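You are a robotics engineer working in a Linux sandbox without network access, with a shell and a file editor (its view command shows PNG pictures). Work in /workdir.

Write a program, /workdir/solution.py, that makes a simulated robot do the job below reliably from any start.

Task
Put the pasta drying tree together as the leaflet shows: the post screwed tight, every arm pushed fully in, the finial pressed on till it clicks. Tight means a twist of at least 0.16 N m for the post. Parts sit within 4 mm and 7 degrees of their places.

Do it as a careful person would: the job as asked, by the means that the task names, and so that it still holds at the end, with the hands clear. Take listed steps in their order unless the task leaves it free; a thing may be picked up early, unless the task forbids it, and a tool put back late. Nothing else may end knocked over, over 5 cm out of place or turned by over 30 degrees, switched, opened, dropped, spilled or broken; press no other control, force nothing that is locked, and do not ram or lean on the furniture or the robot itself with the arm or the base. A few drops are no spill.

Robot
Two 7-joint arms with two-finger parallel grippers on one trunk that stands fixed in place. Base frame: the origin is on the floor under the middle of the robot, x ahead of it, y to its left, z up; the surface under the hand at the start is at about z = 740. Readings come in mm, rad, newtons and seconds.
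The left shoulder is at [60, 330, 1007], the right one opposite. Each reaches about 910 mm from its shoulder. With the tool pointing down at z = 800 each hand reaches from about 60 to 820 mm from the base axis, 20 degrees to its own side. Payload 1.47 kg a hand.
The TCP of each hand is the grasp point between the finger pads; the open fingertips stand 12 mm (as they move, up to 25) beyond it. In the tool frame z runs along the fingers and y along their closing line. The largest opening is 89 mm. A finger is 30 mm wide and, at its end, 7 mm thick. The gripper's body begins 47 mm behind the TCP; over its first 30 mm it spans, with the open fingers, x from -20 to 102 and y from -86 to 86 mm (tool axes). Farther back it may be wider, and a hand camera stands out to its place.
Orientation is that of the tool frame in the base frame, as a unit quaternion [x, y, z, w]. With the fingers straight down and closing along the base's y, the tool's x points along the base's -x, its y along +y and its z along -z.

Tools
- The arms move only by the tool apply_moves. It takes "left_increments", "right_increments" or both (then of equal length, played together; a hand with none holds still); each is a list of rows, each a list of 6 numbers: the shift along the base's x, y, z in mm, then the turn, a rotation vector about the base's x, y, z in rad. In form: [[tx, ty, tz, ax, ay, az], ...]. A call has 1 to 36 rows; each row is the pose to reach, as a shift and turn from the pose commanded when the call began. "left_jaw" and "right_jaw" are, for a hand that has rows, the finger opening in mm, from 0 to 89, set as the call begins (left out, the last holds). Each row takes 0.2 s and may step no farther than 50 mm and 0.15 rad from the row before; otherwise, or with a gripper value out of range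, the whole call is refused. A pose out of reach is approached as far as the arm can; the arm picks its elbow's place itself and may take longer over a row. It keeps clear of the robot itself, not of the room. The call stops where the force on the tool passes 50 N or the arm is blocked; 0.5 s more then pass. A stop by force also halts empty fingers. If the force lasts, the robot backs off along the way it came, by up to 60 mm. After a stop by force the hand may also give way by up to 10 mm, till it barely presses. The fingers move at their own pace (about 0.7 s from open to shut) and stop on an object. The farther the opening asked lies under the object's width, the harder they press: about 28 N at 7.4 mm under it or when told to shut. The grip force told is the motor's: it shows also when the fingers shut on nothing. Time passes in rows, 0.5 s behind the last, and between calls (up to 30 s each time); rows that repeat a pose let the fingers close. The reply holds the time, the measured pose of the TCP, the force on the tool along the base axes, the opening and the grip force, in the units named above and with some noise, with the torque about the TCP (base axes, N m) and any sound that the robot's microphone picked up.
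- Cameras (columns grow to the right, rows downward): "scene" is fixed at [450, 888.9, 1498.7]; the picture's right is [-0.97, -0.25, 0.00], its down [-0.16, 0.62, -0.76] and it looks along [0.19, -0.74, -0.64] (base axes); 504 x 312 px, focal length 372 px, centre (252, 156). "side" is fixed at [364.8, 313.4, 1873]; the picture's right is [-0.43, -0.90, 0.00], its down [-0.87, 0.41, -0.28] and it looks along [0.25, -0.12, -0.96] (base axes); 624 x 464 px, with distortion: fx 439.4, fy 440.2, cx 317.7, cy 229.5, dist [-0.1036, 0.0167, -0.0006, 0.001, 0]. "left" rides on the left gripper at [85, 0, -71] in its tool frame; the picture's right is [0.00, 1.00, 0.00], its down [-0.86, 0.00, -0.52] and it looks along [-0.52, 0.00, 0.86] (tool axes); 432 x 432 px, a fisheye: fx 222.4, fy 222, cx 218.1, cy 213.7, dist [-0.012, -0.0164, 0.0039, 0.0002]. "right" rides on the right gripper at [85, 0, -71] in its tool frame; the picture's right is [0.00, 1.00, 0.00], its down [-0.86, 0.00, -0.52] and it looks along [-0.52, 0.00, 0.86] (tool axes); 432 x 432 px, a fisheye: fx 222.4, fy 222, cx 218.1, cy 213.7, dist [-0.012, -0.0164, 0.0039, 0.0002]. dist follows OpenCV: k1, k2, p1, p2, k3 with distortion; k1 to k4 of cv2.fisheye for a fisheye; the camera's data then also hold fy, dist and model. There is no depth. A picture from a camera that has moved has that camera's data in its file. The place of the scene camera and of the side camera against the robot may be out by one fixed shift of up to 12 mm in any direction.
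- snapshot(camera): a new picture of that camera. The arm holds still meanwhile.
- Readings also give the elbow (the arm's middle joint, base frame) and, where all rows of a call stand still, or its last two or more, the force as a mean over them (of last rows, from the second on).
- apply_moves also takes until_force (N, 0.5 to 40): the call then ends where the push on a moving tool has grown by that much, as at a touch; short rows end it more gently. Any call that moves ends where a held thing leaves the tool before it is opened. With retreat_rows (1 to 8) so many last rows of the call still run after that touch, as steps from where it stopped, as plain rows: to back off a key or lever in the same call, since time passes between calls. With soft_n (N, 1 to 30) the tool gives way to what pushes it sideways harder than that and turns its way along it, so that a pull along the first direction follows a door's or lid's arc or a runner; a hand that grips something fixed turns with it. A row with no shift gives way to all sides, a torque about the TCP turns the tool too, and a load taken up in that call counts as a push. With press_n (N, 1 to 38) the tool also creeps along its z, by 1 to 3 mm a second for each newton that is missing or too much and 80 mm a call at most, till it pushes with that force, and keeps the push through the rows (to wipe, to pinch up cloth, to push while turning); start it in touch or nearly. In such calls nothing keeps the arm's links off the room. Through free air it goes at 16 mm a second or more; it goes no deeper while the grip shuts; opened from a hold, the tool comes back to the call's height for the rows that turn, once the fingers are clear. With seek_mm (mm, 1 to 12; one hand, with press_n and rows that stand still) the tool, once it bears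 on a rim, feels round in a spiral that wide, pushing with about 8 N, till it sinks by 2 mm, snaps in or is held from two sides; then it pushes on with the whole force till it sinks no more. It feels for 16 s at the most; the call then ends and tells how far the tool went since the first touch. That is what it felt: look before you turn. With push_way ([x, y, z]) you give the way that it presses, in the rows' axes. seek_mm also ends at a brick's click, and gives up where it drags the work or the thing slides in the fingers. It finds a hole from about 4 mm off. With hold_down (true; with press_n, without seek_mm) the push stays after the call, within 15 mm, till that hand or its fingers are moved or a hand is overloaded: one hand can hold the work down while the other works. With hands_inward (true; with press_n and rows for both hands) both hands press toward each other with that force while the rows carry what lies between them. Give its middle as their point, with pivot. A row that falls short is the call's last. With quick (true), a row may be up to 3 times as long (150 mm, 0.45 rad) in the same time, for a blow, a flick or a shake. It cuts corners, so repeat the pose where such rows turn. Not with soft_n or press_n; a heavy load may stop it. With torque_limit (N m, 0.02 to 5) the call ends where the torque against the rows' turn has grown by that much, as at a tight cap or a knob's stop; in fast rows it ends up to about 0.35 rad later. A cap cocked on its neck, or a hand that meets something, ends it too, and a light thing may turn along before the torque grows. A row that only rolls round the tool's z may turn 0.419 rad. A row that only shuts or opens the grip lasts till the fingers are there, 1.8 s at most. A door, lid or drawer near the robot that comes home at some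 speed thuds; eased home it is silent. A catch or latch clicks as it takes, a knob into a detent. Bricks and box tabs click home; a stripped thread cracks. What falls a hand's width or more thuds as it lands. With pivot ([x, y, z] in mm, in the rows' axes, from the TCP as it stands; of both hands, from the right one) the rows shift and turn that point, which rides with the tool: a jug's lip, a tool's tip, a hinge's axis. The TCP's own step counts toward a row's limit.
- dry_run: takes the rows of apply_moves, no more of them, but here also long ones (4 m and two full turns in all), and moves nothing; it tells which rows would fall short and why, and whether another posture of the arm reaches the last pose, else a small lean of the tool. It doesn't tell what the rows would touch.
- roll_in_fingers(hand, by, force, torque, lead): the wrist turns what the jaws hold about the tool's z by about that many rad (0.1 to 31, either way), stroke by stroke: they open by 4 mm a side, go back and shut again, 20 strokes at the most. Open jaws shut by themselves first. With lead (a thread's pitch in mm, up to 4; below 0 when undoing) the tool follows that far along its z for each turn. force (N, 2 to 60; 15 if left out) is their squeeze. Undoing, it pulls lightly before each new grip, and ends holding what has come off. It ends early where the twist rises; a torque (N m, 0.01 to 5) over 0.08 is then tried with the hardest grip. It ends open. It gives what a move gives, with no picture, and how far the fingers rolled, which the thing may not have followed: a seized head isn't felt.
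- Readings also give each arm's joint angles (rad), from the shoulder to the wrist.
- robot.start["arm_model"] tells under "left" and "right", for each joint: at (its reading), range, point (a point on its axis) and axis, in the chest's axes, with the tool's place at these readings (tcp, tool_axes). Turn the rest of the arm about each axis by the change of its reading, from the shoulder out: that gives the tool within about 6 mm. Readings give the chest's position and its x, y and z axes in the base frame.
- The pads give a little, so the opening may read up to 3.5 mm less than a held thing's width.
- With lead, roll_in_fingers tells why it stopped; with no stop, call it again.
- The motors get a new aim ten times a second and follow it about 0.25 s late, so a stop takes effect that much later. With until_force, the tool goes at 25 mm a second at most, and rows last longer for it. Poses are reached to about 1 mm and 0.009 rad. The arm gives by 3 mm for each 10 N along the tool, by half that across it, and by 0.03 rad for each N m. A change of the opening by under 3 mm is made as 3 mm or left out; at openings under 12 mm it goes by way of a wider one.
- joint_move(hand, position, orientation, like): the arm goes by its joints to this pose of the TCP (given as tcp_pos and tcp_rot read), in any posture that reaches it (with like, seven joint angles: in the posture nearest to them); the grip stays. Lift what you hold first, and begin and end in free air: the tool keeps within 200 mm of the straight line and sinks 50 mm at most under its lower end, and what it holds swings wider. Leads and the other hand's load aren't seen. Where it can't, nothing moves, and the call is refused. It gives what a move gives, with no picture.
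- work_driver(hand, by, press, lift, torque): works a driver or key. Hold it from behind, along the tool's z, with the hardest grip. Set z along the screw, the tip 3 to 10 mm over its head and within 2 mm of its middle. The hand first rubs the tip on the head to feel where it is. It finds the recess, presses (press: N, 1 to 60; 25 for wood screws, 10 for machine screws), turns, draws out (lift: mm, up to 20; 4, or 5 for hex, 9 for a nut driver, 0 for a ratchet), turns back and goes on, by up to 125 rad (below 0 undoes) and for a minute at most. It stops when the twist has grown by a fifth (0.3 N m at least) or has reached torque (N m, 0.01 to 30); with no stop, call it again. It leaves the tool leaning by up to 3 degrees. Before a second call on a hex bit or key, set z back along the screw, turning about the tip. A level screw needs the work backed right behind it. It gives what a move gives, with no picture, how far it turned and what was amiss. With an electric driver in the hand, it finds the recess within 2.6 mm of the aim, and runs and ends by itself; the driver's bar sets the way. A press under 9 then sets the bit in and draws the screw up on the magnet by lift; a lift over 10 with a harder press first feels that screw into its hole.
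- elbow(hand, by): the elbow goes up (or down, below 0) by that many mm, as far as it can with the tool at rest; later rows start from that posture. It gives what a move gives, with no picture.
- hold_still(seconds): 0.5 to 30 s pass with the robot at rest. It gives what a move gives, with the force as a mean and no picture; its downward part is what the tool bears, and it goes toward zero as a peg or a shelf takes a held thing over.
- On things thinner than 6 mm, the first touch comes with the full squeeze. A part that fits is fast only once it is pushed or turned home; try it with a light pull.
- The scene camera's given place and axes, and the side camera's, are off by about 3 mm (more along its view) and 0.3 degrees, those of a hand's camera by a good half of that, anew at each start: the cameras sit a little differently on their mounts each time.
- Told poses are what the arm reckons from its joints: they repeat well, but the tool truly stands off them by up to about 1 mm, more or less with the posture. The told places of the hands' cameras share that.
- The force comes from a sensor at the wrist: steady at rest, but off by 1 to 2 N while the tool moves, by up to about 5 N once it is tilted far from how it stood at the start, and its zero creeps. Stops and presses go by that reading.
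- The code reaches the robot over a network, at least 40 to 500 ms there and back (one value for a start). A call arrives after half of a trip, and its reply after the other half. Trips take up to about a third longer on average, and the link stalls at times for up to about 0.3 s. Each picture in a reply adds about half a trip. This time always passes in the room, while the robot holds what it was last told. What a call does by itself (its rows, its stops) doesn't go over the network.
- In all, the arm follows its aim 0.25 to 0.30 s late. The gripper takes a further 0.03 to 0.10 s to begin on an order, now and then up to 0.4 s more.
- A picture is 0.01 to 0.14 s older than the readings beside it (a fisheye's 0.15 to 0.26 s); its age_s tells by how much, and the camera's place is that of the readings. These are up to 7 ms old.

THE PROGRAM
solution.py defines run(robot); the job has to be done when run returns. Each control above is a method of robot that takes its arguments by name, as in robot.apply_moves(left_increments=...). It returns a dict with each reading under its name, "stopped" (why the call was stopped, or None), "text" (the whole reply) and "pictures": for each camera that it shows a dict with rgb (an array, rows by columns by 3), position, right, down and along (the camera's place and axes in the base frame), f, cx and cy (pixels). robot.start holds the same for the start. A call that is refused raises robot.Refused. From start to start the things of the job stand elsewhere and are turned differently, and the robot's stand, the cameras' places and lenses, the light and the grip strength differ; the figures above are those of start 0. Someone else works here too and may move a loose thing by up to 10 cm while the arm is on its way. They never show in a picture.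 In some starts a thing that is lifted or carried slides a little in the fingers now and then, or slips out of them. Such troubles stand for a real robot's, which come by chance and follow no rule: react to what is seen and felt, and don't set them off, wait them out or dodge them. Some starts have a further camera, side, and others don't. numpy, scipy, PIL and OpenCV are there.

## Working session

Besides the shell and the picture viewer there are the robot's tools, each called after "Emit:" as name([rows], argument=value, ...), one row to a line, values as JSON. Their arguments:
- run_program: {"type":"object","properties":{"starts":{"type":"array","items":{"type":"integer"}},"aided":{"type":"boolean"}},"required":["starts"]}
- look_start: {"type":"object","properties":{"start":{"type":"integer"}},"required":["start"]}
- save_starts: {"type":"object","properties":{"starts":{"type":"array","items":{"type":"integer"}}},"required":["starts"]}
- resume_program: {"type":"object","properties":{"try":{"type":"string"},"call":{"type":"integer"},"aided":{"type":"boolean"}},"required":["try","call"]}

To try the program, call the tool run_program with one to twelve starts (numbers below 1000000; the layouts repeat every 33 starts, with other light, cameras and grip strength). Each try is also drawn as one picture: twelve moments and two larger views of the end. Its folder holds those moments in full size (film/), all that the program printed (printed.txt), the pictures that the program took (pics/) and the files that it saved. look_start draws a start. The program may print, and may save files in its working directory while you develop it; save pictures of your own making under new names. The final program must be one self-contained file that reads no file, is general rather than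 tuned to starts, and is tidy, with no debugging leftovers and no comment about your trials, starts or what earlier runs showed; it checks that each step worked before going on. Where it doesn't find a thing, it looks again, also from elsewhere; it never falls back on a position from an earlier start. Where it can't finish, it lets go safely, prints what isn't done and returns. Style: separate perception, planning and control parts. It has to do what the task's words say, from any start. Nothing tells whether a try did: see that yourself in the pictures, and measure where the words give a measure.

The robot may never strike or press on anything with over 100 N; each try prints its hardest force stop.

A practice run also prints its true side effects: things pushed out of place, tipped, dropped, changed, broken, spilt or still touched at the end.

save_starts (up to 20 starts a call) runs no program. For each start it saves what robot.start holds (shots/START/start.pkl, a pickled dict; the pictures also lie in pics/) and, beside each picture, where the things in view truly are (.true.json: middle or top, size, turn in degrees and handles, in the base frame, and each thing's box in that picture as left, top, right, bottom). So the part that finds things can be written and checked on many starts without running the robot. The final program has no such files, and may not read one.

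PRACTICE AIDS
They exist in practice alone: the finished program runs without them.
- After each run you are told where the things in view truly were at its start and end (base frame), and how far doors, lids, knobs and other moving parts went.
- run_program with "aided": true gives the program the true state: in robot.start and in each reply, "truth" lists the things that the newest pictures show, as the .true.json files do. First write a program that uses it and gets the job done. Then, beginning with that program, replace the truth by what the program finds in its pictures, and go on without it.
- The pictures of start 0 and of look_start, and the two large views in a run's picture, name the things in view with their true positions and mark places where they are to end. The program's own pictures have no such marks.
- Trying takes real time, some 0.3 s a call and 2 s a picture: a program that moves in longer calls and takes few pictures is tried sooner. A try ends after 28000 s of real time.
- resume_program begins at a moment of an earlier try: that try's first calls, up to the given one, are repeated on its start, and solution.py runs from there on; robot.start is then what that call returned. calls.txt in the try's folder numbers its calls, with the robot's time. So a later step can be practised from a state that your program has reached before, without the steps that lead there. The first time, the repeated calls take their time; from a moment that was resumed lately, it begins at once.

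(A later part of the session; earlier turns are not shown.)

```bash
cd /workdir; cat src/c_planning.py
```

```text
# =============================================================================
# Planning
# =============================================================================

ALL_ROUND = np.radians(np.arange(0, 360, 15.0))
STAGE, HOVER, GOAL = 0, 2, 5        # places on a way down
SKEWS = (-0.3, 0.3, -0.55, 0.55)    # of the jaws against a lying part that is out of reach otherwise
ARM_GRIP = 106.0                    # how far from its tip an arm is held for fitting


class Arm:
    """One arm's kinematics, for many postures at once."""

    def __init__(self, start, side):
        model = start["arm_model"][side]
        chest, origin = np.array(start["chest axes"], float).T, np.array(start["chest position"], float)
        self.zero = np.array(model["at"], float)
        self.low, self.high = np.array(model["range"], float).T + [[0.15], [-0.15]]
        self.low[3] = 0.62                                  # short of a straight elbow
        self.points = np.array(model["point"]) @ chest.T + origin
        self.axes = unit(np.array(model["axis"]) @ chest.T)
        self.tcp = chest @ model["tcp"] + origin
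        self.tool = Rotation.from_matrix(chest @ np.array(model["tool_axes"]).T).as_matrix()
        self.shoulder = self.points[1]
        self.roll_sign = np.sign(self.axes[6] @ self.tool[:, 2])

    def forward(self, joints):
        """Tool rotations and positions, and the joints' points and axes."""
        change = joints - self.zero
        rotation, shift = np.tile(np.eye(3), (len(joints), 1, 1)), np.zeros((len(joints), 3))
        points, axes = [], []
        for point, axis, angle in zip(self.points, self.axes, change.T[:, :, None, None]):
            points.append(rotation @ point + shift)
            axes.append(rotation @ axis)
            skew = np.cross(np.eye(3), axis)
            rotation = rotation @ (np.eye(3) + np.sin(angle) * skew + (1 - np.cos(angle)) * (skew @ skew))
            shift = points[-1] - rotation @ point
        return rotation @ self.tool, rotation @ self.tcp + shift, np.stack(points, 1), np.stack(axes, 1)

    def solve(self, joints, rotations, positions, steps):
        """Follow tool poses with the least joint motion, as the robot does; also tells which got there."""
        for _ in range(steps):
            rotation, position, points, axes = self.forward(joints)
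            error = np.hstack([(positions - position) / 300, turn_vector(rotations @ rotation.swapaxes(1, 2))])
            reached = length(error) < 0.005
            if reached.all():
                break
            slopes = np.concatenate([np.cross(axes, position[:, None] - points) / 300, axes], 2)
            change = (slopes @ np.linalg.solve(slopes.swapaxes(1, 2) @ slopes + 2e-3 * np.eye(6),
                                               error[..., None]))[..., 0]
            joints = joints + change / np.maximum(1, np.abs(change).max(1, keepdims=True) / 0.45)
        return joints, reached

    def strain(self, joints):
        """How awkward postures are; infinite beyond the joints' ranges."""
        room = np.minimum(joints - self.low, self.high - joints)
        cost = 1.5 * (ramp(room, 0.4, 0) ** 2).sum(1) + np.abs(joints) @ (0.05, 0, 0.25, 0, 0.15, 0, 0)
        return np.where(room.min(1) > 0, cost, np.inf)

    def postures(self, rotations, positions):
        """For each tool pose, a few elbow-up postures that take it, and whether they do."""
        bearing = heading_of(positions - 200 * rotations[..., 2] - self.shoulder) * self.axes[0, 2]
        seeds = np.array([(-0.6 * swing, 0.3, swing, 1.5, 0, 1.2, 0) for swing in (0, -0.7, 0.7)])
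        joints = (seeds + np.multiply.outer(bearing, np.eye(7)[0])[:, None]).reshape(-1, 7)
        rotations, positions = np.repeat(rotations, 3, 0), np.repeat(positions, 3, 0)
        local = self.forward(joints)[0].swapaxes(1, 2) @ rotations
        joints[:, 6] += self.roll_sign * np.arctan2(local[:, 1, 0] - local[:, 0, 1], local[:, 0, 0] + local[:, 1, 1])
        joints, reached = self.solve(joints, rotations, positions, 16)
        joints[:, ::2] = wrap(joints[:, ::2])
        return joints.reshape(-1, 3, 7), reached.reshape(-1, 3)

    def balls(self, joints, tool_balls):
        """Balls in the base frame that cover the links, the hand and what it holds."""
        rotation, position, points, axes = self.forward(joints)
        shoulder, upper, elbow, wrist, flange = (points[:, index] for index in (1, 2, 3, 4, 6))
        forearm = axes[:, 4] * np.sign(((wrist - elbow) * axes[:, 4]).sum(1, keepdims=True))
        centres = [shoulder + part * (upper - shoulder) for part in (0, 0.3, 0.55, 0.8)] + [elbow]
        centres += [wrist - back * forearm for back in (280, 210, 140, 70, 0)]
        centres += [flange - back * rotation[..., 2] for back in (97, 48)]
        radii = np.tile([105.0, 90, 62, 70, 115, 70, 55, 60, 85, 85, 60, 45], (len(joints), 1))
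        return np.concatenate([np.dstack([np.stack(centres, 1), radii]),
                               place_balls(tool_balls, rotation, position)], 1)


class Space:
    """What an arm must keep clear of. It may come close to the parts in near, and touch those in without."""

    def __init__(self, world, other_arm, near=(), without=()):
        self.other_arm = other_arm
        self.close = [Solid((TABLE - 500) * UP, np.eye(3), (3000, 3000, 500), 1)] + world.rests()
        self.wary = world.furniture()
        for part in world.parts("loose", "fitted"):
            if part in without:
                continue
            if part in near or (part.shape is DOWEL and part.state == "loose"):
                self.close += part.solids(1 if part in near else 2.5)
            else:
                self.wary += part.solids(5)

    def gaps(self, balls):
        """The least gap of each set of balls to anything, and to the things to be wary of."""
        flat = balls.reshape(-1, 4)
        to_arm = (cdist(flat[:, :3], self.other_arm[:, :3]) - self.other_arm[:, 3]).min(1) - flat[:, 3] - 12
        wary = np.minimum(self.least_gap(self.wary, flat), to_arm).reshape(balls.shape[:-1]).min(-1)
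        return np.minimum(wary, self.least_gap(self.close, flat).reshape(balls.shape[:-1]).min(-1)), wary

    @staticmethod
    def least_gap(solids, balls, far=60.0):
        least = np.full(len(balls), far)
        for solid in solids:
            near = length(balls[:, :3] - solid.centre) - balls[:, 3] < length(solid.half) + solid.room + far
            least[near] = np.minimum(least[near], solid.gap(balls[near]))
        return least


@dataclass(frozen=True, eq=False)
class Path:
    """Tool positions to go through at one rotation, and the postures at the first and the last of them."""
    cost: float
    index: int
    rotation: np.ndarray
    positions: np.ndarray
    first: np.ndarray
    last: np.ndarray


def choose_path(hand, space, tool_balls, rotations, tracks, costs):
    """The best of many tracks, each with its rotation and cost, that is in reach and clear; or None."""
    arm = hand.arm
    wrists = tracks - 247 * rotations[:, None, :, 2]
    index = np.flatnonzero((length(wrists - arm.shoulder).max(1) < 715) & np.isfinite(costs))
    if len(index):
        gaps, berths = space.gaps(place_balls(tool_balls, rotations[index, None], tracks[index]))
        clear = gaps.min(1) > 0
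        index, costs = index[clear], (costs[index] + ramp(berths.min(1), 30, 0))[clear]
    if not len(index):
        return None
    first, reached = arm.postures(rotations[index], tracks[index, 0])
    index, costs = (np.repeat(values, 3)[reached.ravel()] for values in (index, costs))
    first = joints = first[reached]
    strain = np.zeros(len(first))
    for step in range(tracks.shape[1]):
        if len(index):
            joints, reached = arm.solve(joints, rotations[index], tracks[index, step], 10)
            gaps, berths = space.gaps(arm.balls(joints, tool_balls[:0]))
            strain = np.maximum(strain, arm.strain(joints) + ramp(berths, 40, 0))
            keep = reached & (gaps > 0) & np.isfinite(strain)
            index, costs, first, joints, strain = (a[keep] for a in (index, costs, first, joints, strain))
    if not len(index):
        return None
    costs = costs + strain + 0.06 * np.abs(first - hand.joints).sum(1)
    best = costs.argmin()
    return Path(costs[best], index[best], rotations[index[best]], tracks[index[best]], first[best], joints[best])


def plan_travel(world, hand, start, goal, space, tool_balls, rng):
    """Postures that lead from one posture to another in straight, clear joint moves, or None.

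    The hand stays over all loose things or over the lower of its two ends, and a load keeps over the table.
    """
    arm, ends = hand.arm, np.array([start, goal])
    end_balls = arm.balls(ends, tool_balls)
    end_gaps = space.gaps(end_balls)[0]
    floor = min(world.loose_top(), (end_balls[..., 2] - end_balls[..., 3]).min()) - 20

    def clear(a, b):
        joints = np.linspace(a, b, int(np.abs(b - a) @ (40, 40, 30, 30, 20, 20, 8)) + 3)
        balls = arm.balls(joints, tool_balls)
        needed = np.minimum(25, (end_gaps - 3 + 50 * cdist(joints, ends)).min(1))
        return (space.gaps(balls)[0] > needed).all() and (balls[..., 2] - balls[..., 3]).min() > floor

    if clear(start, goal):
        return split_travel(arm, [start, goal])
    blends = start + np.multiply.outer(np.linspace(0, 1, 5), goal - start)
    rotations, positions = arm.forward(blends)[:2]
    inward = unit((arm.shoulder - positions) * (1, 1, 0))
    nodes = [ends, [hand.lookout], blends[rng.integers(5, size=30)] + rng.normal(0, 0.35, (30, 7))]
    for up, back in ((70, 0), (60, 70), (160, 0), (160, 60), (160, 170), (280, 0), (280, 150)):
        joints, reached = arm.solve(blends, rotations, positions + up * UP + back * inward, 12)
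        nodes.append(joints[reached])
    nodes = np.vstack(nodes)
    usable = (space.gaps(arm.balls(nodes, tool_balls))[0] > 20) & np.isfinite(arm.strain(nodes))
    nodes = np.vstack([ends, nodes[2:][usable[2:]]])
    costs = cdist(nodes, nodes, "chebyshev") + 0.3 * cdist(nodes, nodes) + 0.5
    if hand.part:
        costs[:, 2:] += 3 * ramp(world.inside_table(arm.forward(nodes[2:])[1]), 50, -10)
    queue, reached = [(0.0, 0.0, [0])], set()
    while queue:
        _, cost, route = heapq.heappop(queue)
        if route[-1] in reached or (len(route) > 1 and not clear(*nodes[route[-2:]])):
            continue
        if route[-1] == 1:
            return split_travel(arm, nodes[route])
        reached.add(route[-1])
        for node in set(range(len(nodes))) - reached:
            so_far = cost + costs[route[-1], node]
            heapq.heappush(queue, (so_far + costs[node, 1] * (node != 1), so_far, route + [node]))
    return None


def split_travel(arm, postures):
    """The same joint path in pieces that each keep near a straight line, as a joint move must."""
    pieces = []
    for a, b in zip(postures[:-1], postures[1:]):
        track = arm.forward(np.linspace(a, b, 15))[1]
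        stray = length(track - np.linspace(track[0], track[-1], 15)).max()
        if stray > 130 or track[:, 2].min() < track[[0, -1], 2].min() - 30:
            pieces += split_travel(arm, [a, (a + b) / 2, b])
        else:
            pieces.append(b)
    return pieces


@dataclass(frozen=True)
class Hold:
    """A way to take a part between the pads."""
    along: float        # where on its axis
    width: float        # how thick it is there
    opening: float      # of the jaws on the way in
    tilt: float         # of the hand, in degrees
    drop: float         # how far the pads' lowest corner is under that place
    sense: int = 0      # of a lying part: whether the camera is toward its top (1) or its foot (-1)
    skew: float = 0.0   # of the jaws against a lying part, which turns as they shut
    cost: float = 0.0

    def pad_point(self):
        """The point of the tool that goes onto the part's axis."""
        sine, cosine = abs(np.sin(np.radians(self.tilt))), np.cos(np.radians(self.tilt))
        inward = min(FINGER_WIDTH / 2, self.drop / (2 * sine + 1e-9))
        return np.array([np.sign(self.tilt) * (inward - FINGER_WIDTH / 2), 0,
                         fingertip(self.width) - (self.drop - inward * sine) / cosine])

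    def in_hand(self):
        """The part's pose in the tool frame, once it is held."""
        rotation = pointing(0.0, np.radians(self.tilt))
        axis = rotation.T @ (self.sense * X if self.sense else UP)
        return Pose(self.pad_point() - self.along * axis, axis)

    def centred(self, pose):
        """A part's pose in the tool frame after the jaws have shut on it."""
        axis = unit(pose.axis * (1, 0, 1))
        return Pose(pose.point(self.along) * (1, 0, 1) - self.along * axis, axis)

    def tool_poses(self, pose):
        """The rotations and positions of the tool that give this hold, and what each costs."""
        if self.sense:
            rolls = np.radians([0, -8, 8, -16, 16, -24, 24])
            plain = pointing(heading_of(self.sense * pose.axis), np.radians(self.tilt))
            rotations = turn(self.skew * UP) @ turn(np.outer(rolls, pose.axis)) @ plain
            costs = 3 * np.abs(rolls)
        else:
            rotations = pointing(ALL_ROUND, np.radians(self.tilt))
            costs = np.zeros(len(rotations))
        return rotations, pose.point(self.along) - rotations @ self.pad_point(), costs + self.cost


def holds_for(part, purpose):
    """Ways to take a part as it stands or lies, cheapest first: to "fit" it or only to "shift" it."""
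    shape, holds = part.shape, []
    if shape is BASE:
        holds = [Hold(36, 8, 30, tilt, 7.5, cost=abs(tilt) / 30) for tilt in (0, 12, 24, -15)]
    elif shape is DOWEL and purpose == "fit":
        holds = [Hold(along, 12, 28, tilt, drop, sense, cost=abs(tilt - 45) / 20 + (11 - drop) / 4)
                 for tilt in (45, 35, 55) for drop in (11, 8, 4.5)
                 for along, sense in ((DOWEL.length - ARM_GRIP, 1), (ARM_GRIP, -1))]
    elif shape is DOWEL:
        holds = [Hold(80 + off, 12, 28, tilt, drop, sense, cost=abs(tilt) / 15 + abs(off) / 30 + (9 - drop) / 5)
                 for tilt in (0, 10, -10, 25, 45, 60) for off in (0, -25, 25, -68, 68) for drop in (9, 4)
                 for sense in (1, -1)]
        holds += [Hold(80 + off, 12, 64, tilt, 4, sense, skew, cost=4 + tilt / 60 + abs(off) / 30 + 2 * abs(skew))
                  for tilt in (40, 60) for off in (0, -45, 45) for sense in (1, -1) for skew in SKEWS + (-0.9, 0.9)]
    elif part.pose.upright:
        along, width = {POST: (102, 42), HEAD: (144, 42), FINIAL: (24, 32)}[shape]
        drop = 14 if shape is HEAD else 11
        holds = [Hold(along, width, width + 24, tilt, drop, cost=abs(tilt - 5) / 45)
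                 for tilt in (0, 15, -15, 30, 45, -35, 58)]
    else:
        along, width = {POST: (55, 36), HEAD: (95, 42), FINIAL: (24, 32)}[shape]
        drops = (11,) if shape is FINIAL else (15, 10)
        if purpose == "fit":
            holds = [Hold(along, width, width + 26, tilt, drop, -int(np.sign(tilt)),
< truncated lines 282-285 >
... 42, 3) for end in {POST: (10, 100), HEAD: (45, 125)}.get(shape, ())]
            tilts = (0, 25, 45, 60) + ((-22, -35) if shape is FINIAL else ())
            holds = [Hold(along, width, 86 if skew else width + 26, tilt, drop, sense, skew,
                          cost=cost + abs(tilt) / 60 + (drops[0] - drop) / 8 + 2 * abs(skew))
                     for along, width, cost in places for tilt in tilts for drop in drops
                     for sense in (1, -1) for skew in (0,) + SKEWS]
    return sorted(holds, key=lambda hold: hold.cost)


def way_back(rotations):
    """The direction in which a hand leaves a grasp: in the plane of its pads, between up and backward."""
    closing = rotations[..., 1]
    return unit(unit(UP - closing * closing[..., 2:]) - rotations[..., 2])


def tool_pose(in_hand, pose, closing):
    """The tool's rotation and position that give a held part this pose, its jaws along closing."""
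    rotation = frame(pose.axis, closing) @ frame(in_hand.axis, Y).T
    return rotation, pose.foot - rotation @ in_hand.foot


def pushed_arm():
    """The pose, in the tool frame, of an arm whose outer end the shut fingers push with their edge."""
    outward = pointing(0.0, np.pi / 4).T @ -X
    return Pose(np.array([FINGER_WIDTH / 2, 0, fingertip(0)]) - DOWEL.length * outward, outward)


PUSHING = pushed_arm()


def tip_first(shape, in_hand):
    """An arm is the same at both ends; call the end that stands out before the fingers its foot."""
    return in_hand.reversed(shape.length) if shape is DOWEL and in_hand.axis[0] > 0 else in_hand


def way_down(positions, backs, stage, hover):
    """Tracks down to tool positions along these directions, from a stage by way of a hover height."""
    stage = max(stage, hover)
    rises = np.array([stage, (stage + hover) / 2, hover, 0.6 * hover, 0.25 * hover, 0])
    return positions[:, None] + rises[:, None] * (backs / backs[..., 2:])[..., None, :]


def holder_height(world):
    """The height of the TCP of a hand that holds the head by its top and can turn over the fitted arms."""
    tops = [arm.pose.foot[2] + DOWEL.radius + 2 + fingertip(2 * HEAD.radius) for arm in world.fitted_arms()]
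    return max([HEAD_TOP + 4] + tops)


def plan_site(world, shoulders):
    """Where the base should stand so that both hands reach over it, and the parts in its way there."""
    start = world.base.pose.foot[:2]
    sites = np.vstack([start, grid((380, 680), (-220, 221), 10.0).reshape(-1, 2)])
    reach = cdist(sites, shoulders[:, :2]).max(1)
    overhang = np.maximum(BASE.radius + 5 - world.inside_table(sites), 0)
    shift = length(sites - start)
    costs = ((np.maximum(reach - 585, 0) / 22) ** 2 + overhang / 6 + 2 * ramp(sites[:, 0], 470, 400)
             + 1.2 * (shift > 0) + shift / 400 + 100 * (reach > 636) + 100 * (overhang > 45))
    track = start + np.linspace(0, 1, 16)[:, None, None] * (sites - start)
    discs = np.concatenate([track, np.broadcast_to((TABLE + 15, BASE.radius), track.shape)], -1)

    def gaps(solids):
        return np.min([solid.gap(discs) for solid in solids], 0)

    def hits(solids):
        gap = gaps(solids)
        return gap.min(0) < np.minimum(10, gap[0] - 1)

    arms = [solid for arm in world.arms if arm.state == "loose" for solid in arm.solids(0)]
    costs += 100 * hits(world.furniture() + world.rests() + arms)
    if arms:
        costs += 2 * ramp(gaps(arms)[-1], 70, 0)
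    blocked = {part: hits(part.solids(0)) for part in world.parts("loose") if part.shape in (POST, HEAD, FINIAL)}
    if world.finial in blocked:
        blocked[world.finial] |= length(sites - world.finial.middle[:2]) < 150
    best = np.argmin(costs + 2.5 * sum(blocked.values()))
    return at_height(sites[best], TABLE), [part for part in blocked if blocked[part][best]], costs[best] < 100


def free_slots(world):
    """Poses of an arm on the rests that are not taken."""
    taken = [arm.middle for arm in world.parts("loose") if arm.shape is DOWEL]
    return [pose for slot in world.slots if all(length(slot.point(DOWEL.length / 2) - middle) > 20 for middle in taken)
            for pose in (slot, slot.reversed(DOWEL.length))]


def free_places(world, part, way, shoulder, keep_clear, count=70):
    """Poses of a part that rests this way, clear of everything and of some discs (x, y, radius), best first."""
    shape, (height, lying) = part.shape, way
    spots = grid((300, 800), (-440, 441), 20.0).reshape(-1, 2)
    swings = np.array([0, -0.7, 0.7, -1.3, 1.3, -1.8, 1.8] if lying else [0.0])
    spots, swings = np.repeat(spots, len(swings), 0), np.tile(swings, len(spots))
    axes = level(heading_of(shoulder[:2] - spots) + swings) if lying else np.tile(UP, (len(spots), 1))
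    feet = np.column_stack([spots, np.full(len(spots), height)]) - shape.length / 2 * axes
    points = feet[:, None] + np.linspace(0.1, 0.9, 5)[:, None] * shape.length * axes[:, None]
    balls = np.dstack([points, np.full(points.shape[:2], shape.radius)])
    solids = world.furniture() + world.rests() + [
        solid for other in world.parts("loose", "fitted") if other is not part for solid in other.solids(0)]
    gaps = [solid.gap(balls) for solid in solids] + [world.inside_table(points) - shape.radius - 10]
    gaps += [length(points[..., :2] - disc[:2]) - disc[2] - shape.radius + 20 for disc in keep_clear]
    gaps = np.min(gaps, (0, 2))
    costs = (length(spots - part.middle[:2]) / 500 + 1.5 * ramp(gaps, 70, 20) + 0.3 * np.abs(swings)
             + 3 * ramp(length(spots - shoulder[:2]), 560, 760))
    marks, chosen = np.column_stack([spots, 100 * swings]), []
    for index in np.argsort(costs):
        if gaps[index] > 20 and len(chosen) < count and all(length(marks[index] - marks[chosen]) > 45):
            chosen.append(index)
    return [Pose(feet[index], axes[index]) for index in chosen]


@dataclass(frozen=True, eq=False)
class Grasp:
    cost: float
    hand: object
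    part: Part
    hold: Hold
    path: Path


@dataclass(frozen=True, eq=False)
class Station:
    """How the hands share the fitting of arms: one holds the head, the other comes from this heading."""
    cost: float
    holder: object
    holder_path: Path
    heading: float

    def holder_balls(self):
        holder = self.holder
        return holder.balls() if holder.busy else holder.arm.balls(self.holder_path.last[None], hand_balls(62))[0]


class Planner:
    """Chooses hands, holds and ways. A hand that need not stay where it is counts as parked."""

    def __init__(self, world):
        self.world = world
        self.tries = Counter()
        self.rng = np.random.default_rng(0)

    def space(self, hand, near=(), without=()):
        other = hand.other
        return Space(self.world, other.balls(None if other.stays else other.lookout), near, without)

    def travel(self, hand, joints):
        """Postures that lead to this one, by way of the lookout if need be; or None."""
        space, balls = Space(self.world, hand.other.balls()), hand.tool_balls()
        for stops in ([joints], [joints], [hand.lookout, joints], [joints], [hand.lookout, joints]):
            legs = [plan_travel(self.world, hand, start, goal, space, balls, self.rng)
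                    for start, goal in zip([hand.joints] + stops, stops)]
            if all(legs):
                return sum(legs, [])
        return None

    def way_to_view(self, hand, spot):
        """To where the hand's camera is at this spot and looks down."""
        rotations = pointing(ALL_ROUND, CAMERA_TILT)
        return choose_path(hand, self.space(hand), hand.tool_balls(), rotations,
                           (spot - rotations @ CAMERA_IN_TOOL)[:, None], np.zeros(len(rotations)))

    def way_to_take(self, hand, part, hold, drag=None, only=None):
        rotations, positions, costs = hold.tool_poses(part.pose)
        if only is not None:
            costs = np.where(np.arange(len(costs)) == only, costs, np.inf)
        stage = 80 if part.shape is HEAD else self.world.loose_top() - part.pose.point(hold.along)[2] + hold.drop
        tracks = way_down(positions, way_back(rotations), stage, 58 if part.shape is HEAD else 50)
        if drag is not None:
            tracks = np.hstack([tracks, positions[:, None] + np.outer((0.33, 0.67, 1), drag), tracks[:, :1] + drag])
        space = self.space(hand, [part] + (self.world.tree() if part.astray else []))
        return choose_path(hand, space, hand_balls(hold.opening), rotations, tracks, costs)

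    def way_to_set(self, hand, shape, in_hand, pose, depth=0.0):
        """Down with a held part to this pose, over a pin that long, and away from it with open jaws."""
        rotations, positions = tool_pose(in_hand, pose, level(ALL_ROUND) @ pose.rotation.T)
        usable = rotations[:, 2, 2] < -0.05
        top = pose.point(shape.length)[2] + (0 if pose.upright else shape.radius)
        backs = np.where(usable[:, None], way_back(rotations), UP)
        tracks = np.hstack([way_down(positions, UP, self.world.loose_top() - pose.foot[2], depth + 28),
                            way_down(positions, backs, 0, top - positions[0, 2] + 45)[:, HOVER + 1:1:-1]])
        return choose_path(hand, self.space(hand, self.world.tree()), hand_balls(2 * shape.radius + 18),
                           rotations, tracks, np.where(usable, 2 * np.abs(rotations[:, 2, 1]), np.inf))

    def way_from_above(self, hand, height, headings=ALL_ROUND, tilt=0.0):
        """Straight down over the tree, the camera toward one of these headings, with the other hand out of the way."""
        world = self.world
        top = max([world.loose_top()] + [part.pose.point(part.shape.length)[2] + 10 for part in world.tree()])
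        rotations = pointing(headings, tilt)
        spots = world.on_axis(height) - (fingertip(0) + FINIAL.radius) * (rotations[:, :, 2] + UP)
        space = Space(world, hand.other.balls(hand.other.lookout), world.tree())
        return choose_path(hand, space, hand_balls(62), rotations, way_down(spots, UP, top + 25 - height, 20),
                           np.zeros(len(headings)))

    def way_to_brace(self, hand):
        """Down with shut fingers to just over the base's rim, where that is over the table."""
        tilts = np.radians([45, 55, 65])
        rotations = np.concatenate([pointing(ALL_ROUND + np.pi, tilt) for tilt in tilts])
        spots = np.tile(self.world.on_axis(BASE_TOP + 4) + 80 * level(ALL_ROUND), (len(tilts), 1))
        positions = spots - rotations @ (-FINGER_WIDTH / 2, 0, fingertip(0))
        costs = np.where(self.world.inside_table(spots) > 10, 0.0, np.inf)
        return choose_path(hand, self.space(hand, [self.world.base]), hand_balls(0), rotations,
                           way_down(positions, way_back(rotations), 70, 30), costs)

    def way_to_hole(self, hand, in_hand, hole, station):
        """In with an arm, or behind one, from outside the circle of the others; then up, and aside to look at it."""
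        world = self.world
        outward, across = level(station.heading), level(station.heading + np.pi / 2)
        rotation, position = tool_pose(in_hand, world.arm_pose(hole, station.heading), across)
        run, leave = 60 if in_hand is PUSHING else 205, 35 * way_back(rotation)
        tracks = position + np.array([np.vstack([np.outer((1, 0.75, 0.5, 0.3, 0.15, 0), run * outward), leave,
                                                 leave + 15 * UP + 65 * outward + aside * across])
                                      for aside in (-80, 80)])
        space = Space(world, station.holder_balls(), world.tree(), world.fitted_arms())
        return choose_path(hand, space, hand_balls(30), np.array([rotation] * 2), tracks,
                           1.5 * ramp(world.inside_table(tracks[:, STAGE]), 30, -70))

    def station(self, hand, in_hand, holes):
        """The best way for this hand to fit arms to these holes while the other holds the head, or None."""
        stations, toward = [], heading_of(hand.arm.shoulder - self.world.on_axis(0))
        for heading in toward + np.radians(np.arange(-75, 76, 15)):
            if held := self.way_from_above(hand.other, holder_height(self.world), np.array([heading + np.pi])):
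                station = Station(held.cost, hand.other, held, heading)
                paths = [self.way_to_hole(hand, in_hand, hole, station) for hole in (holes[0], holes[-1])]
                if all(paths):
                    stations.append(replace(station, cost=held.cost + max(path.cost for path in paths)))
        return min(stations, key=lambda station: station.cost, default=None)

    def grasp(self, part, purpose, hands, onward=None, drag=None):
        """The cheapest grasp of a part from which onward(hand, in_hand) finds a way too, or None."""
        best = None
        for hold, hand in itertools.product(holds_for(part, purpose), hands):
            if best and best.cost < hold.cost + 1:
                break
            path = self.way_to_take(hand, part, hold, drag)
            further = path and (onward(hand, tip_first(part.shape, hold.in_hand())) if onward else path)
            if further:
                across = ramp(part.middle[1] * np.sign(hand.arm.shoulder[1]), 50, -250)
                cost = path.cost + (further.cost if onward else 0) + 2 * across + 0.7 * self.tries[hand, part, hold]
                if (best is None or cost < best.cost) and self.leads_out(hand, part, hold, path):
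                    best = Grasp(cost, hand, part, hold, path)
        return best

    def leads_out(self, hand, part, hold, path):
        """Whether the arm gets from the start of this path to its lookout with the part in the hand."""
        balls = hand_balls(hold.opening)
        if part.shape is not BASE:
            balls = np.vstack([balls, part_balls(part.shape, hold.in_hand())])
        space = self.space(hand, without=[part])
        return (space.gaps(hand.arm.balls(path.first[None], balls))[0] > 5
                and plan_travel(self.world, hand, path.first, hand.lookout, space, balls, self.rng))

    def way_to_rest(self, hand, part, in_hand, keep_clear, for_good=False):
        """The way with a held part to a free place, and that place; unless for good, it can be taken again there."""
        world, shape = self.world, part.shape
        for rank, way in enumerate(RESTING[shape][:2]):
            if shape is DOWEL and rank == 0:
                poses = free_slots(world)
            else:
                poses = free_places(world, part, way, hand.arm.shoulder, keep_clear)
            for pose in poses:
                path, trial = self.way_to_set(hand, shape, in_hand, pose), Part(shape, pose)
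                if path and (for_good or any(self.way_to_take(taker, trial, hold)
                                             for hold in holds_for(trial, "fit") for taker in (hand, hand.other))):
                    return replace(path, cost=path.cost + 4 * rank), pose
        return None, None
```

```bash
cd /workdir; cat src/d_control.py; sed -n 1,330p src/e_task.py
```

```text
# =============================================================================
# Control
# =============================================================================

class Hand:
    """Moves one arm, and keeps track of what its gripper holds."""

    def __init__(self, robot, side, readings):
        self.robot, self.side, self.readings = robot, side, readings
        self.arm = Arm(robot.start, side)
        self.other = None
        self.mount_error = np.zeros(3)
        self.commanded = None       # rotation and position, while they are known
        self.width = None           # of what the jaws are shut on
        self.part = None            # that it carries
        self.in_hand = None         # that part's pose in the tool frame
        self.way_out = []           # tool poses that lead back to free air, the nearest last
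        self.busy = False           # whether it works on the tree together with the other hand
        self.clicked = False
        rotation = pointing(0.0, CAMERA_TILT)
        position = np.array([390, 0.88 * self.arm.shoulder[1], TABLE + 510]) - rotation @ CAMERA_IN_TOOL
        self.lookout = self.arm.postures(rotation[None], position[None])[0][0, 0]

    def reading(self, name):
        return np.array(self.readings[f"{self.side}_{name}"], float)

    position = property(lambda self: self.reading("tcp_pos"))
    rotation = property(lambda self: Rotation.from_quat(self.reading("tcp_rot")).as_matrix())
    joints = property(lambda self: self.reading("joint angles"))
    opening = property(lambda self: float(np.clip(self.reading("gripper_width"), 0, 89)))
    force = property(lambda self: self.reading("contact_force"))
    torque = property(lambda self: self.reading("ft_torque"))
    aim = property(lambda self: self.commanded or (self.rotation, self.position))
    stays = property(lambda self: self.busy or self.part is not None)
    parked = property(lambda self: np.abs(self.joints - self.lookout).max() < 0.25)
    held_pose = property(lambda self: self.in_hand.moved(self.rotation, self.position))

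    def short_of(self, seat):
        """How far the held part still has to go along its axis to take this pose."""
        return (self.held_pose.foot - seat.foot) @ seat.axis

    def tool_balls(self):
        balls = hand_balls(self.opening)
        return np.vstack([balls, part_balls(self.part.shape, self.in_hand)]) if self.part else balls

    def balls(self, joints=None):
        return self.arm.balls((self.joints if joints is None else joints)[None], self.tool_balls())[0]

    def call(self, control, **arguments):
        try:
            reply = getattr(self.robot, control)(**arguments)
        except self.robot.Refused as refusal:
            raise Refusal(f"the {self.side} arm refused: {refusal}") from refusal
        self.readings.update(reply)
        self.clicked |= any(sound in str(reply.get("heard")) for sound in ("snap", "click"))
        if self.part and self.opening < self.width - 4.5:
            part, self.part = self.part, None
            part.lose()
            raise Slip(part, self.held_pose.foot)
        return reply

    def picture(self):
        return self.call("snapshot", camera=self.side)["pictures"][self.side]

    def run(self, rows, jaw=None, **options):
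        """Play rows, which count from the commanded pose; returns why they were stopped, or None."""
        rows, before, self.commanded = np.asarray(rows, float), self.commanded, None
        if jaw is not None:
            options[f"{self.side}_jaw"] = float(jaw)
        stopped = self.call("apply_moves", **{f"{self.side}_increments": rows.tolist()}, **options)["stopped"]
        if before and not stopped and length(before[1] + rows[-1, :3] - self.position) < 12:
            self.commanded = turn(rows[-1, 3:]) @ before[0], before[1] + rows[-1, :3]
        elif before or stopped or rows.any():
            self.commanded = self.rotation, self.position
        return stopped

    def move(self, rotation, position, pace=0.7):
        """Go straight to a pose, starting and ending gently. After a press, the first go falls short."""
        for goes_left in (0,) if self.commanded else (2, 1, 0):
            step = np.append(position - self.aim[1], turn_vector(rotation @ self.aim[0].T))
            count = int(np.clip(np.ceil(1.5 * max(length(step[:3]) / 48, length(step[3:]) / 0.145) / pace), 1, 35))
            share = np.append(np.arange(1, count + 1) / count, 1)
            stopped = self.run(np.outer(share ** 2 * (3 - 2 * share), step))
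            if stopped or not goes_left or length(position - self.position) < 3:
                break
            self.commanded = None
        if stopped or length(position - self.position) > 15:
            raise Setback(f"the {self.side} hand was held up ({stopped or 'out of reach'})")

    def advance(self, rotation, position):
        """Move, and remember the way back."""
        self.way_out.append(self.aim)
        self.move(rotation, position)

    def shift(self, vector):
        self.run([np.append(vector, np.zeros(3))])

    def feel(self, goal, force, *slow):
        """Go toward a position until a touch, slowly in these ranges of the way left; tells whether it touched."""
        way = goal - self.aim[1]
        left = np.linspace(length(way), 0, 200)
        paces = np.full(len(left), 5.0)
        for low, high in slow:
            paces[(left >= low) & (left <= high)] = 1.0
        rows = np.cumsum(length(way) / len(left) / paces)
        count = int(np.clip(np.ceil(rows[-1]), 1, 35))
        shares = np.interp(np.linspace(0, rows[-1], count + 1)[1:], rows, np.linspace(0, 1, len(left)))
        return bool(self.run(np.outer(np.append(shares, 1), np.append(way, np.zeros(3))), until_force=force))

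    def press(self, way, force, **options):
        """Push with this force. The commanded pose then lies deeper than the tool by an unknown amount."""
        if not self.run(np.zeros((5, 6)), press_n=force, push_way=list(map(float, way)), **options):
            self.commanded = None

    def roll(self, angle, step=0.4, **options):
        """Turn about the vertical through the TCP, with the tool pointing straight down."""
        count = int(np.clip(np.ceil(abs(angle) / step), 1, 35))
        rows = np.outer(np.append(np.arange(1, count + 1), count) * angle / count, np.append(np.zeros(3), UP))
        return self.run(rows, **options) if abs(angle) > 0.005 else None

    def roll_room(self, direction):
        """How far the wrist can still roll counterclockwise (1) or clockwise (-1), seen from above."""
        wrist = self.joints[6]
        room = wrist - self.arm.low[6] if direction * self.arm.roll_sign > 0 else self.arm.high[6] - wrist
        return max(room - 0.12, 0.0)

    def set_jaw(self, opening):
        for _ in range(3):
            if abs(self.opening - opening) >= 4:
                self.run(np.zeros((1, 6)), opening)

    def grip(self, width, name):
        """Shut the jaws on a thing this wide."""
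        self.width = width
        self.run(np.zeros((1, 6)), 0)
        for _ in range(3):
            if self.opening > width + 1.5:
                self.run(np.zeros((1, 6)), 0)
        if not width - 4 < self.opening < width + 2.5:
            raise Setback(f"the {self.side} hand did not get hold of the {name}")

    def release(self):
        width, self.width, self.part = self.width, None, None
        if width is not None:
            self.set_jaw(min(max(width, self.opening) + 18, 89))

    def withdraw(self):
        """Let go of anything that it does not carry, and go back to free air the way it came."""
        self.busy = False
        if not self.part:
            self.release()
        while self.way_out:
            self.move(*self.way_out.pop())

    def go_by_joints(self, joints, halvings=3):
        """Go to a posture; a move that the robot refuses as a whole is made in halves."""
        rotation, position = (value[0] for value in self.arm.forward(joints[None])[:2])
        self.commanded = None
        try:
            reply = self.call("joint_move", hand=self.side, position=position.tolist(), like=joints.tolist(),
                              orientation=Rotation.from_matrix(rotation).as_quat().tolist())
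        except Refusal:
            if not halvings:
                raise
            self.go_by_joints((self.joints + joints) / 2, halvings - 1)
            return self.go_by_joints(joints, halvings - 1)
        if reply["stopped"]:
            raise Setback(f"the {self.side} arm was held up ({reply['stopped']})")
        self.commanded = rotation, position


# =============================================================================
# The job
# =============================================================================

TIGHT, TIGHTENING = 0.22, 0.34      # N m: the least twist to accept, and the twist to go for
WHOLE_THREAD = 2 * np.pi * (THREAD_TURNS + 0.3)
VIEWPOINTS = np.array([(600, 430, 1150), (600, -430, 1150), (650, 120, 1230), (650, -120, 1230),
                       (330, 60, 1230), (330, 500, 1100), (330, -500, 1100)], float)
GOLDEN_ANGLE = np.pi * (3 - np.sqrt(5))


class Job:
    """The leaflet's steps in their order: post, head, arms from low to high, finial."""

    def __init__(self, robot):
        readings = dict(robot.start)
        self.robot, self.world = robot, World()
        self.hands = left, right = [Hand(robot, side, readings) for side in SIDES]
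        left.other, right.other = right, left
        self.eyes = Eyes(robot, self.hands, self.world)
        self.planner = Planner(self.world)
        self.room_known = self.tight = self.clicked = self.checked = False
        self.to_turn = WHOLE_THREAD     # what the post still has to be turned, at the most
        self.proud = []                 # fitted arms that stand out
        self.station = None

    # ---- the order of work --------------------------------------------------

    def steps_left(self):
        world = self.world
        arms = len(world.fitted_arms())
        steps = [("the post is not on the base", self.stand_post, world.post.state == "fitted"),
                 ("the post is not screwed tight", self.screw_post, self.tight),
                 ("the head is not on the post", self.fit_head, world.head.state == "fitted"),
                 ("an arm is not pushed fully in", self.push_arm, not self.proud),
                 (f"only {arms} of {len(world.arms)} arms are in", self.fit_arm, arms == len(world.arms)),
                 ("the arms have not been looked over", self.look_over, self.checked),
                 ("the finial is not on the head", self.fit_finial, world.finial.state == "fitted"),
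                 ("the finial has not clicked", self.press_finial, self.clicked)]
        return [(lack, step) for lack, step, done in steps if not done]

    def work(self):
        in_a_row = in_all = 0
        while self.steps_left() and in_a_row < 10 and in_all < 40:
            try:
                if in_a_row or not self.room_known:
                    self.take_stock(put_down=in_a_row % 2 == 0)
                self.steps_left()[0][1]()
                in_a_row = 0
            except Setback as setback:
                print(f"Setback: {setback}.")
                if isinstance(setback, Slip):
                    self.world.catch(setback.part, setback.place)
                in_a_row, in_all = in_a_row + 1, in_all + 1

    def finish(self):
        """Leave nothing in the hands, take them away, and say how far the job got."""
        actions = Hand.withdraw, partial(self.put_down, for_good=True), self.park
        for action, _, hand in itertools.product(actions, range(2), self.hands):
            try:
                action(hand)
            except Setback as setback:
                print(f"While clearing up: {setback}.")
        lacks = [lack for lack, _ in self.steps_left()]
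        print("Not done: " + "; ".join(lacks) + "." if lacks else "The tree is put together.")

    # ---- getting about and looking ------------------------------------------

    def travel(self, hand, joints):
        hand.withdraw()
        if not hand.other.stays and joints is not hand.lookout:
            self.park(hand.other)
        route = self.planner.travel(hand, joints)
        if route is None:
            raise Setback(f"the {hand.side} arm has no clear way")
        for posture in route:
            hand.go_by_joints(posture)

    def park(self, hand):
        hand.withdraw()
        if not hand.parked:
            self.travel(hand, hand.lookout)

    def go_to(self, hand, path, what):
        """Bring a hand to where a path begins."""
        if path is None:
            raise Setback(f"the {hand.side} hand has no way to {what}")
        self.travel(hand, path.first)

    def way_over_tree(self, height, tilts=(0.0,)):
        """The hand that comes down best on the tree to this height, and its path."""
        self.require(self.world.base)
        for hand in self.hands:
            self.put_down(hand)
        ways = [(path.cost + 4 * tilt, hand, path) for hand in self.hands for tilt in tilts
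                if (path := self.planner.way_from_above(hand, height, tilt=tilt))]
        if not ways:
            raise Setback("no hand gets over the tree")
        return min(ways, key=lambda way: way[0])[1:]

    def come_over_tree(self, hand, path):
        """Go to where a path down on the tree begins and centre there; returns where it then ends."""
        world, planned = self.world, self.world.base.pose.foot
        self.travel(hand, path.first)
        hand.set_jaw(62)
        view = self.eyes.hand_view(hand)
        self.eyes.follow(view, world.base)
        if world.head.state == "fitted":
            self.eyes.measure_head(view, [3 * X, 3 * Y])
        positions = path.positions + world.base.pose.foot - planned
        hand.move(path.rotation, positions[STAGE])
        hand.way_out = [hand.aim]
        return positions[GOAL]

    def take_stock(self, put_down):
        """Take the empty hands back and see where everything is, from more places if need be."""
        world, self.station = self.world, None
        for hand in self.hands:
            hand.withdraw()
        for hand in sorted(self.hands, key=lambda hand: self.planner.travel(hand, hand.lookout) is None):
            if not hand.part:
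                self.park(hand)
        if self.room_known:
            views = [self.eyes.hand_view(hand) for hand in self.hands]
        else:
            views, self.room_known = self.eyes.learn_room(), True
        self.eyes.confirm(views)
        lost = [part for part in world.kit if part.pose is None]
        if not any(self.eyes.search(views) for views in itertools.chain([views], self.further_views())):
            for part in world.kit:
                part.astray |= part.pose is None
        if world.fitted_arms() and world.base.pose is not None:
            self.eyes.measure_arms(views)
        for part in lost:
            if part.astray and part.pose is not None and part is not world.base and part.state == "loose":
                self.inspect(part)
        for hand in self.hands if put_down else ():
            self.put_down(hand)

    def look_from(self, *spots):
        """Views down from these spots, by a hand that gets to all of them; none if there is no such hand."""
        for hand in sorted(self.hands, key=lambda hand: (hand.stays, length(hand.arm.shoulder - spots[0]))):
            if all(self.planner.way_to_view(hand, spot) for spot in spots):
                views = []
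                for spot in spots:
                    self.go_to(hand, self.planner.way_to_view(hand, spot), "a viewpoint")
                    views.append(self.eyes.hand_view(hand))
                return views
        return []

    def further_views(self):
        for camera in ("scene", "side"):
            if camera in self.robot.start["pictures"]:
                yield [self.eyes.fixed_view(camera)]
        yield from filter(None, map(self.look_from, VIEWPOINTS))

    def inspect(self, part):
        """Look from two sides at a part that has gone astray, for it may lie on something."""
        across = Y if part.pose.upright else unit(np.cross(UP, part.pose.axis))
        for height in (190, 280, 460):
            over = at_height(part.middle, TABLE + height)
            if views := self.look_from(over + 0.29 * height * across, over - 0.29 * height * across):
                return self.eyes.triangulate(views, part)

    @staticmethod
    def require(part):
        if part.pose is None:
            raise Setback(f"the {part.shape.name} cannot be found")

    # ---- handling parts -----------------------------------------------------

    def close_on(self, grasp, drag=None):
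        """Come down on a loose part, measuring it on the way, and shut the jaws on it."""
        hand, part, hold, path = grasp.hand, grasp.part, grasp.hold, grasp.path
        self.planner.tries[hand, part, hold] += 1
        self.travel(hand, path.first)
        hand.set_jaw(hold.opening)
        for place in (STAGE, HOVER) if length(path.positions[HOVER] - hand.position) > 35 else (HOVER,):
            if place == HOVER:
                hand.advance(path.rotation, path.positions[HOVER])
            self.eyes.follow(self.eyes.hand_view(hand), part)
            path = self.planner.way_to_take(hand, part, hold, drag, only=path.index)
            if path is None or length(turn_vector(path.rotation @ hand.rotation.T)) > 0.4:
                raise Setback(f"the {part.shape.name} has to be taken in another way")
        hand.move(path.rotation, path.positions[HOVER])
        hand.way_out.append(hand.aim)
        goal = path.positions[GOAL]
        if hand.feel(goal, 4, (0, 4)) and length(hand.position - goal) > 3:
            part.doubted = True
            raise Setback(f"the fingers touched something on their way to the {part.shape.name}")
        hand.grip(hold.width, part.shape.name)

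    def take(self, grasp):
        hand, part = grasp.hand, grasp.part
        self.close_on(grasp)
        hand.in_hand = tip_first(part.shape, grasp.hold.centred(part.pose.seen_from(hand.rotation, hand.position)))
        hand.part, part.state, part.astray = part, "held", False
        hand.way_out[1:] = [(hand.aim[0], hand.aim[1] + 18 * UP)]
        hand.withdraw()

    @staticmethod
    def leave(hand, pose, state, path):
        """Open the jaws and go away from a part that has been put in its place."""
        hand.part.pose, hand.part.state = pose, state
        hand.way_out = [(hand.aim[0], hand.position + spot - path.positions[GOAL])
                        for spot in path.positions[:GOAL:-1]]
        hand.release()
        hand.withdraw()

    def put_down(self, hand, keep_clear=None, for_good=False):
        """Put what the hand carries in a free place."""
        if hand.part:
            keep_clear = keep_clear or self.tree_disc()
            path, pose = self.planner.way_to_rest(hand, hand.part, hand.in_hand, keep_clear, for_good)
            self.go_to(hand, path, f"a free place for the {hand.part.shape.name}")
            hand.advance(path.rotation, path.positions[HOVER])
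            hand.feel(path.positions[GOAL] - 6 * UP, 3, (0, 12))
            self.leave(hand, pose, "loose", path)

    def tree_disc(self):
        base = self.world.base.pose
        return [] if base is None else [at_height(base.foot, BASE.radius + 70)]

    def shift(self, parts, keep_clear):
        """Move one of these loose parts out of these discs (x, y, radius), to where it can be taken for fitting."""
        planner, hands = self.planner, [hand for hand in self.hands if not hand.part]
        for part in parts:
            if grasp := planner.grasp(part, "shift", hands,
                                      lambda hand, in_hand: planner.way_to_rest(hand, part, in_hand, keep_clear)[0]):
                self.take(grasp)
                return self.put_down(grasp.hand, keep_clear)
        raise Setback(f"the {parts[0].shape.name} is out of reach")

    def fetch(self, part, onward):
        """Get a part into a hand, held so that onward(hand, in_hand) finds a way; returns the hand."""
        self.require(part)
        for hand in self.hands:
            if hand.part is part and onward(hand, hand.in_hand):
                return hand
            self.put_down(hand)
        toppled = part.shape is FINIAL and not part.pose.upright        # it is stood up first, for a true hold
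        grasp = None if toppled else self.planner.grasp(part, "fit", self.hands, onward)
        if grasp is None:
            self.shift([part], self.tree_disc())
            grasp = self.planner.grasp(part, "fit", self.hands, onward)
        if grasp is None:
            raise Setback(f"the {part.shape.name} cannot be brought to its place")
        self.take(grasp)
        return grasp.hand

    def bring_over(self, part, height, depth):
        """Bring a part over a pin this long on the tree's axis; returns the hand and its path."""
        world = self.world

        def way(hand, in_hand):
            return self.planner.way_to_set(hand, part.shape, in_hand, Pose(world.on_axis(height), UP), depth)

        self.require(world.base)
        hand = self.fetch(part, way)
        path = way(hand, hand.in_hand)
        self.go_to(hand, path, "the top of the tree")
        self.eyes.follow(self.eyes.hand_view(hand), world.base)
        hand.move(*tool_pose(hand.in_hand, Pose(world.on_axis(hand.held_pose.foot[2]), UP), hand.aim[0][:, 1]))
        hand.way_out = [hand.aim]
        return hand, path

    def hover(self, hand, foot):
        """Hold the carried part upright with its foot here, and see how it sits; returns the view."""
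        hand.move(*tool_pose(hand.in_hand, Pose(foot, UP), hand.aim[0][:, 1]))
        view = self.eyes.hand_view(hand)
        self.eyes.measure_held(hand, view)
        return view

    @staticmethod
    def push_in(hand, seat, depth, force):
        """Slide the held part along its axis into a seat this deep; returns how far short it stops."""
        rotation, position = tool_pose(hand.in_hand, seat, hand.aim[0][:, 1])
        hand.move(rotation, position + max(hand.short_of(seat), depth + 4) * seat.axis)
        hand.feel(position - 8 * seat.axis, force, (0, 12), (depth + 4, depth + 13))
        return hand.short_of(seat)

    def find_pin(self, hand, height, depth, spacing, count):
        """Lower the held part over a pin, at spots ever farther from the measured one; tells whether it went on.

        A touch above the pin's top means that the part has slid down in the fingers; the search then starts over.
        """
        index = 0
        for _ in range(count):
            spot = self.world.on_axis(height) + spacing * np.sqrt(index) * level(GOLDEN_ANGLE * index)
            short = self.push_in(hand, Pose(spot, UP), depth, 4)
            if short < -3.5:
                raise Setback(f"the {hand.part.shape.name} has gone down beside its pin")
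            if short < depth - 4:
                self.world.place_tree(spot)
                return True
            index += 1
            if short > depth + 1.5:
                hand.in_hand, index = hand.in_hand.shifted((depth - short) * hand.in_hand.axis), 0
            hand.shift(11 * UP)
        return False

    def stack(self, part, height, depth):
        """Set a part over a pin this long on the tree's axis; returns the hand and its path."""
        world = self.world
        hand, path = self.bring_over(part, height, depth)
        for spacing in (1.0, 1.3, 1.8):
            self.eyes.follow(self.hover(hand, world.on_axis(height + depth + 28)), world.base)
            if self.find_pin(hand, height, depth, spacing, 10):
                return hand, path
        raise Setback(f"the {part.shape.name} does not go onto its pin")

    @staticmethod
    def touch_top(hand, goal):
        """Feel down with shut fingers; returns how far over the goal they touch, or None."""
        hand.set_jaw(0)
        return hand.position[2] - goal[2] if hand.feel(goal - 5 * UP, 3, (0, 18)) else None

    # ---- the base and the post ----------------------------------------------

    def place_base(self):
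        """Slide the base by its stud to where both hands reach over it."""
        world = self.world
        for _ in range(5):
            self.require(world.base)
            site, blockers, usable = plan_site(world, np.array([hand.arm.shoulder for hand in self.hands]))
            drag = site - world.base.pose.foot
            if not usable:
                raise Setback("there is no place for the base that both hands reach")
            if length(drag) < 1:
                return
```

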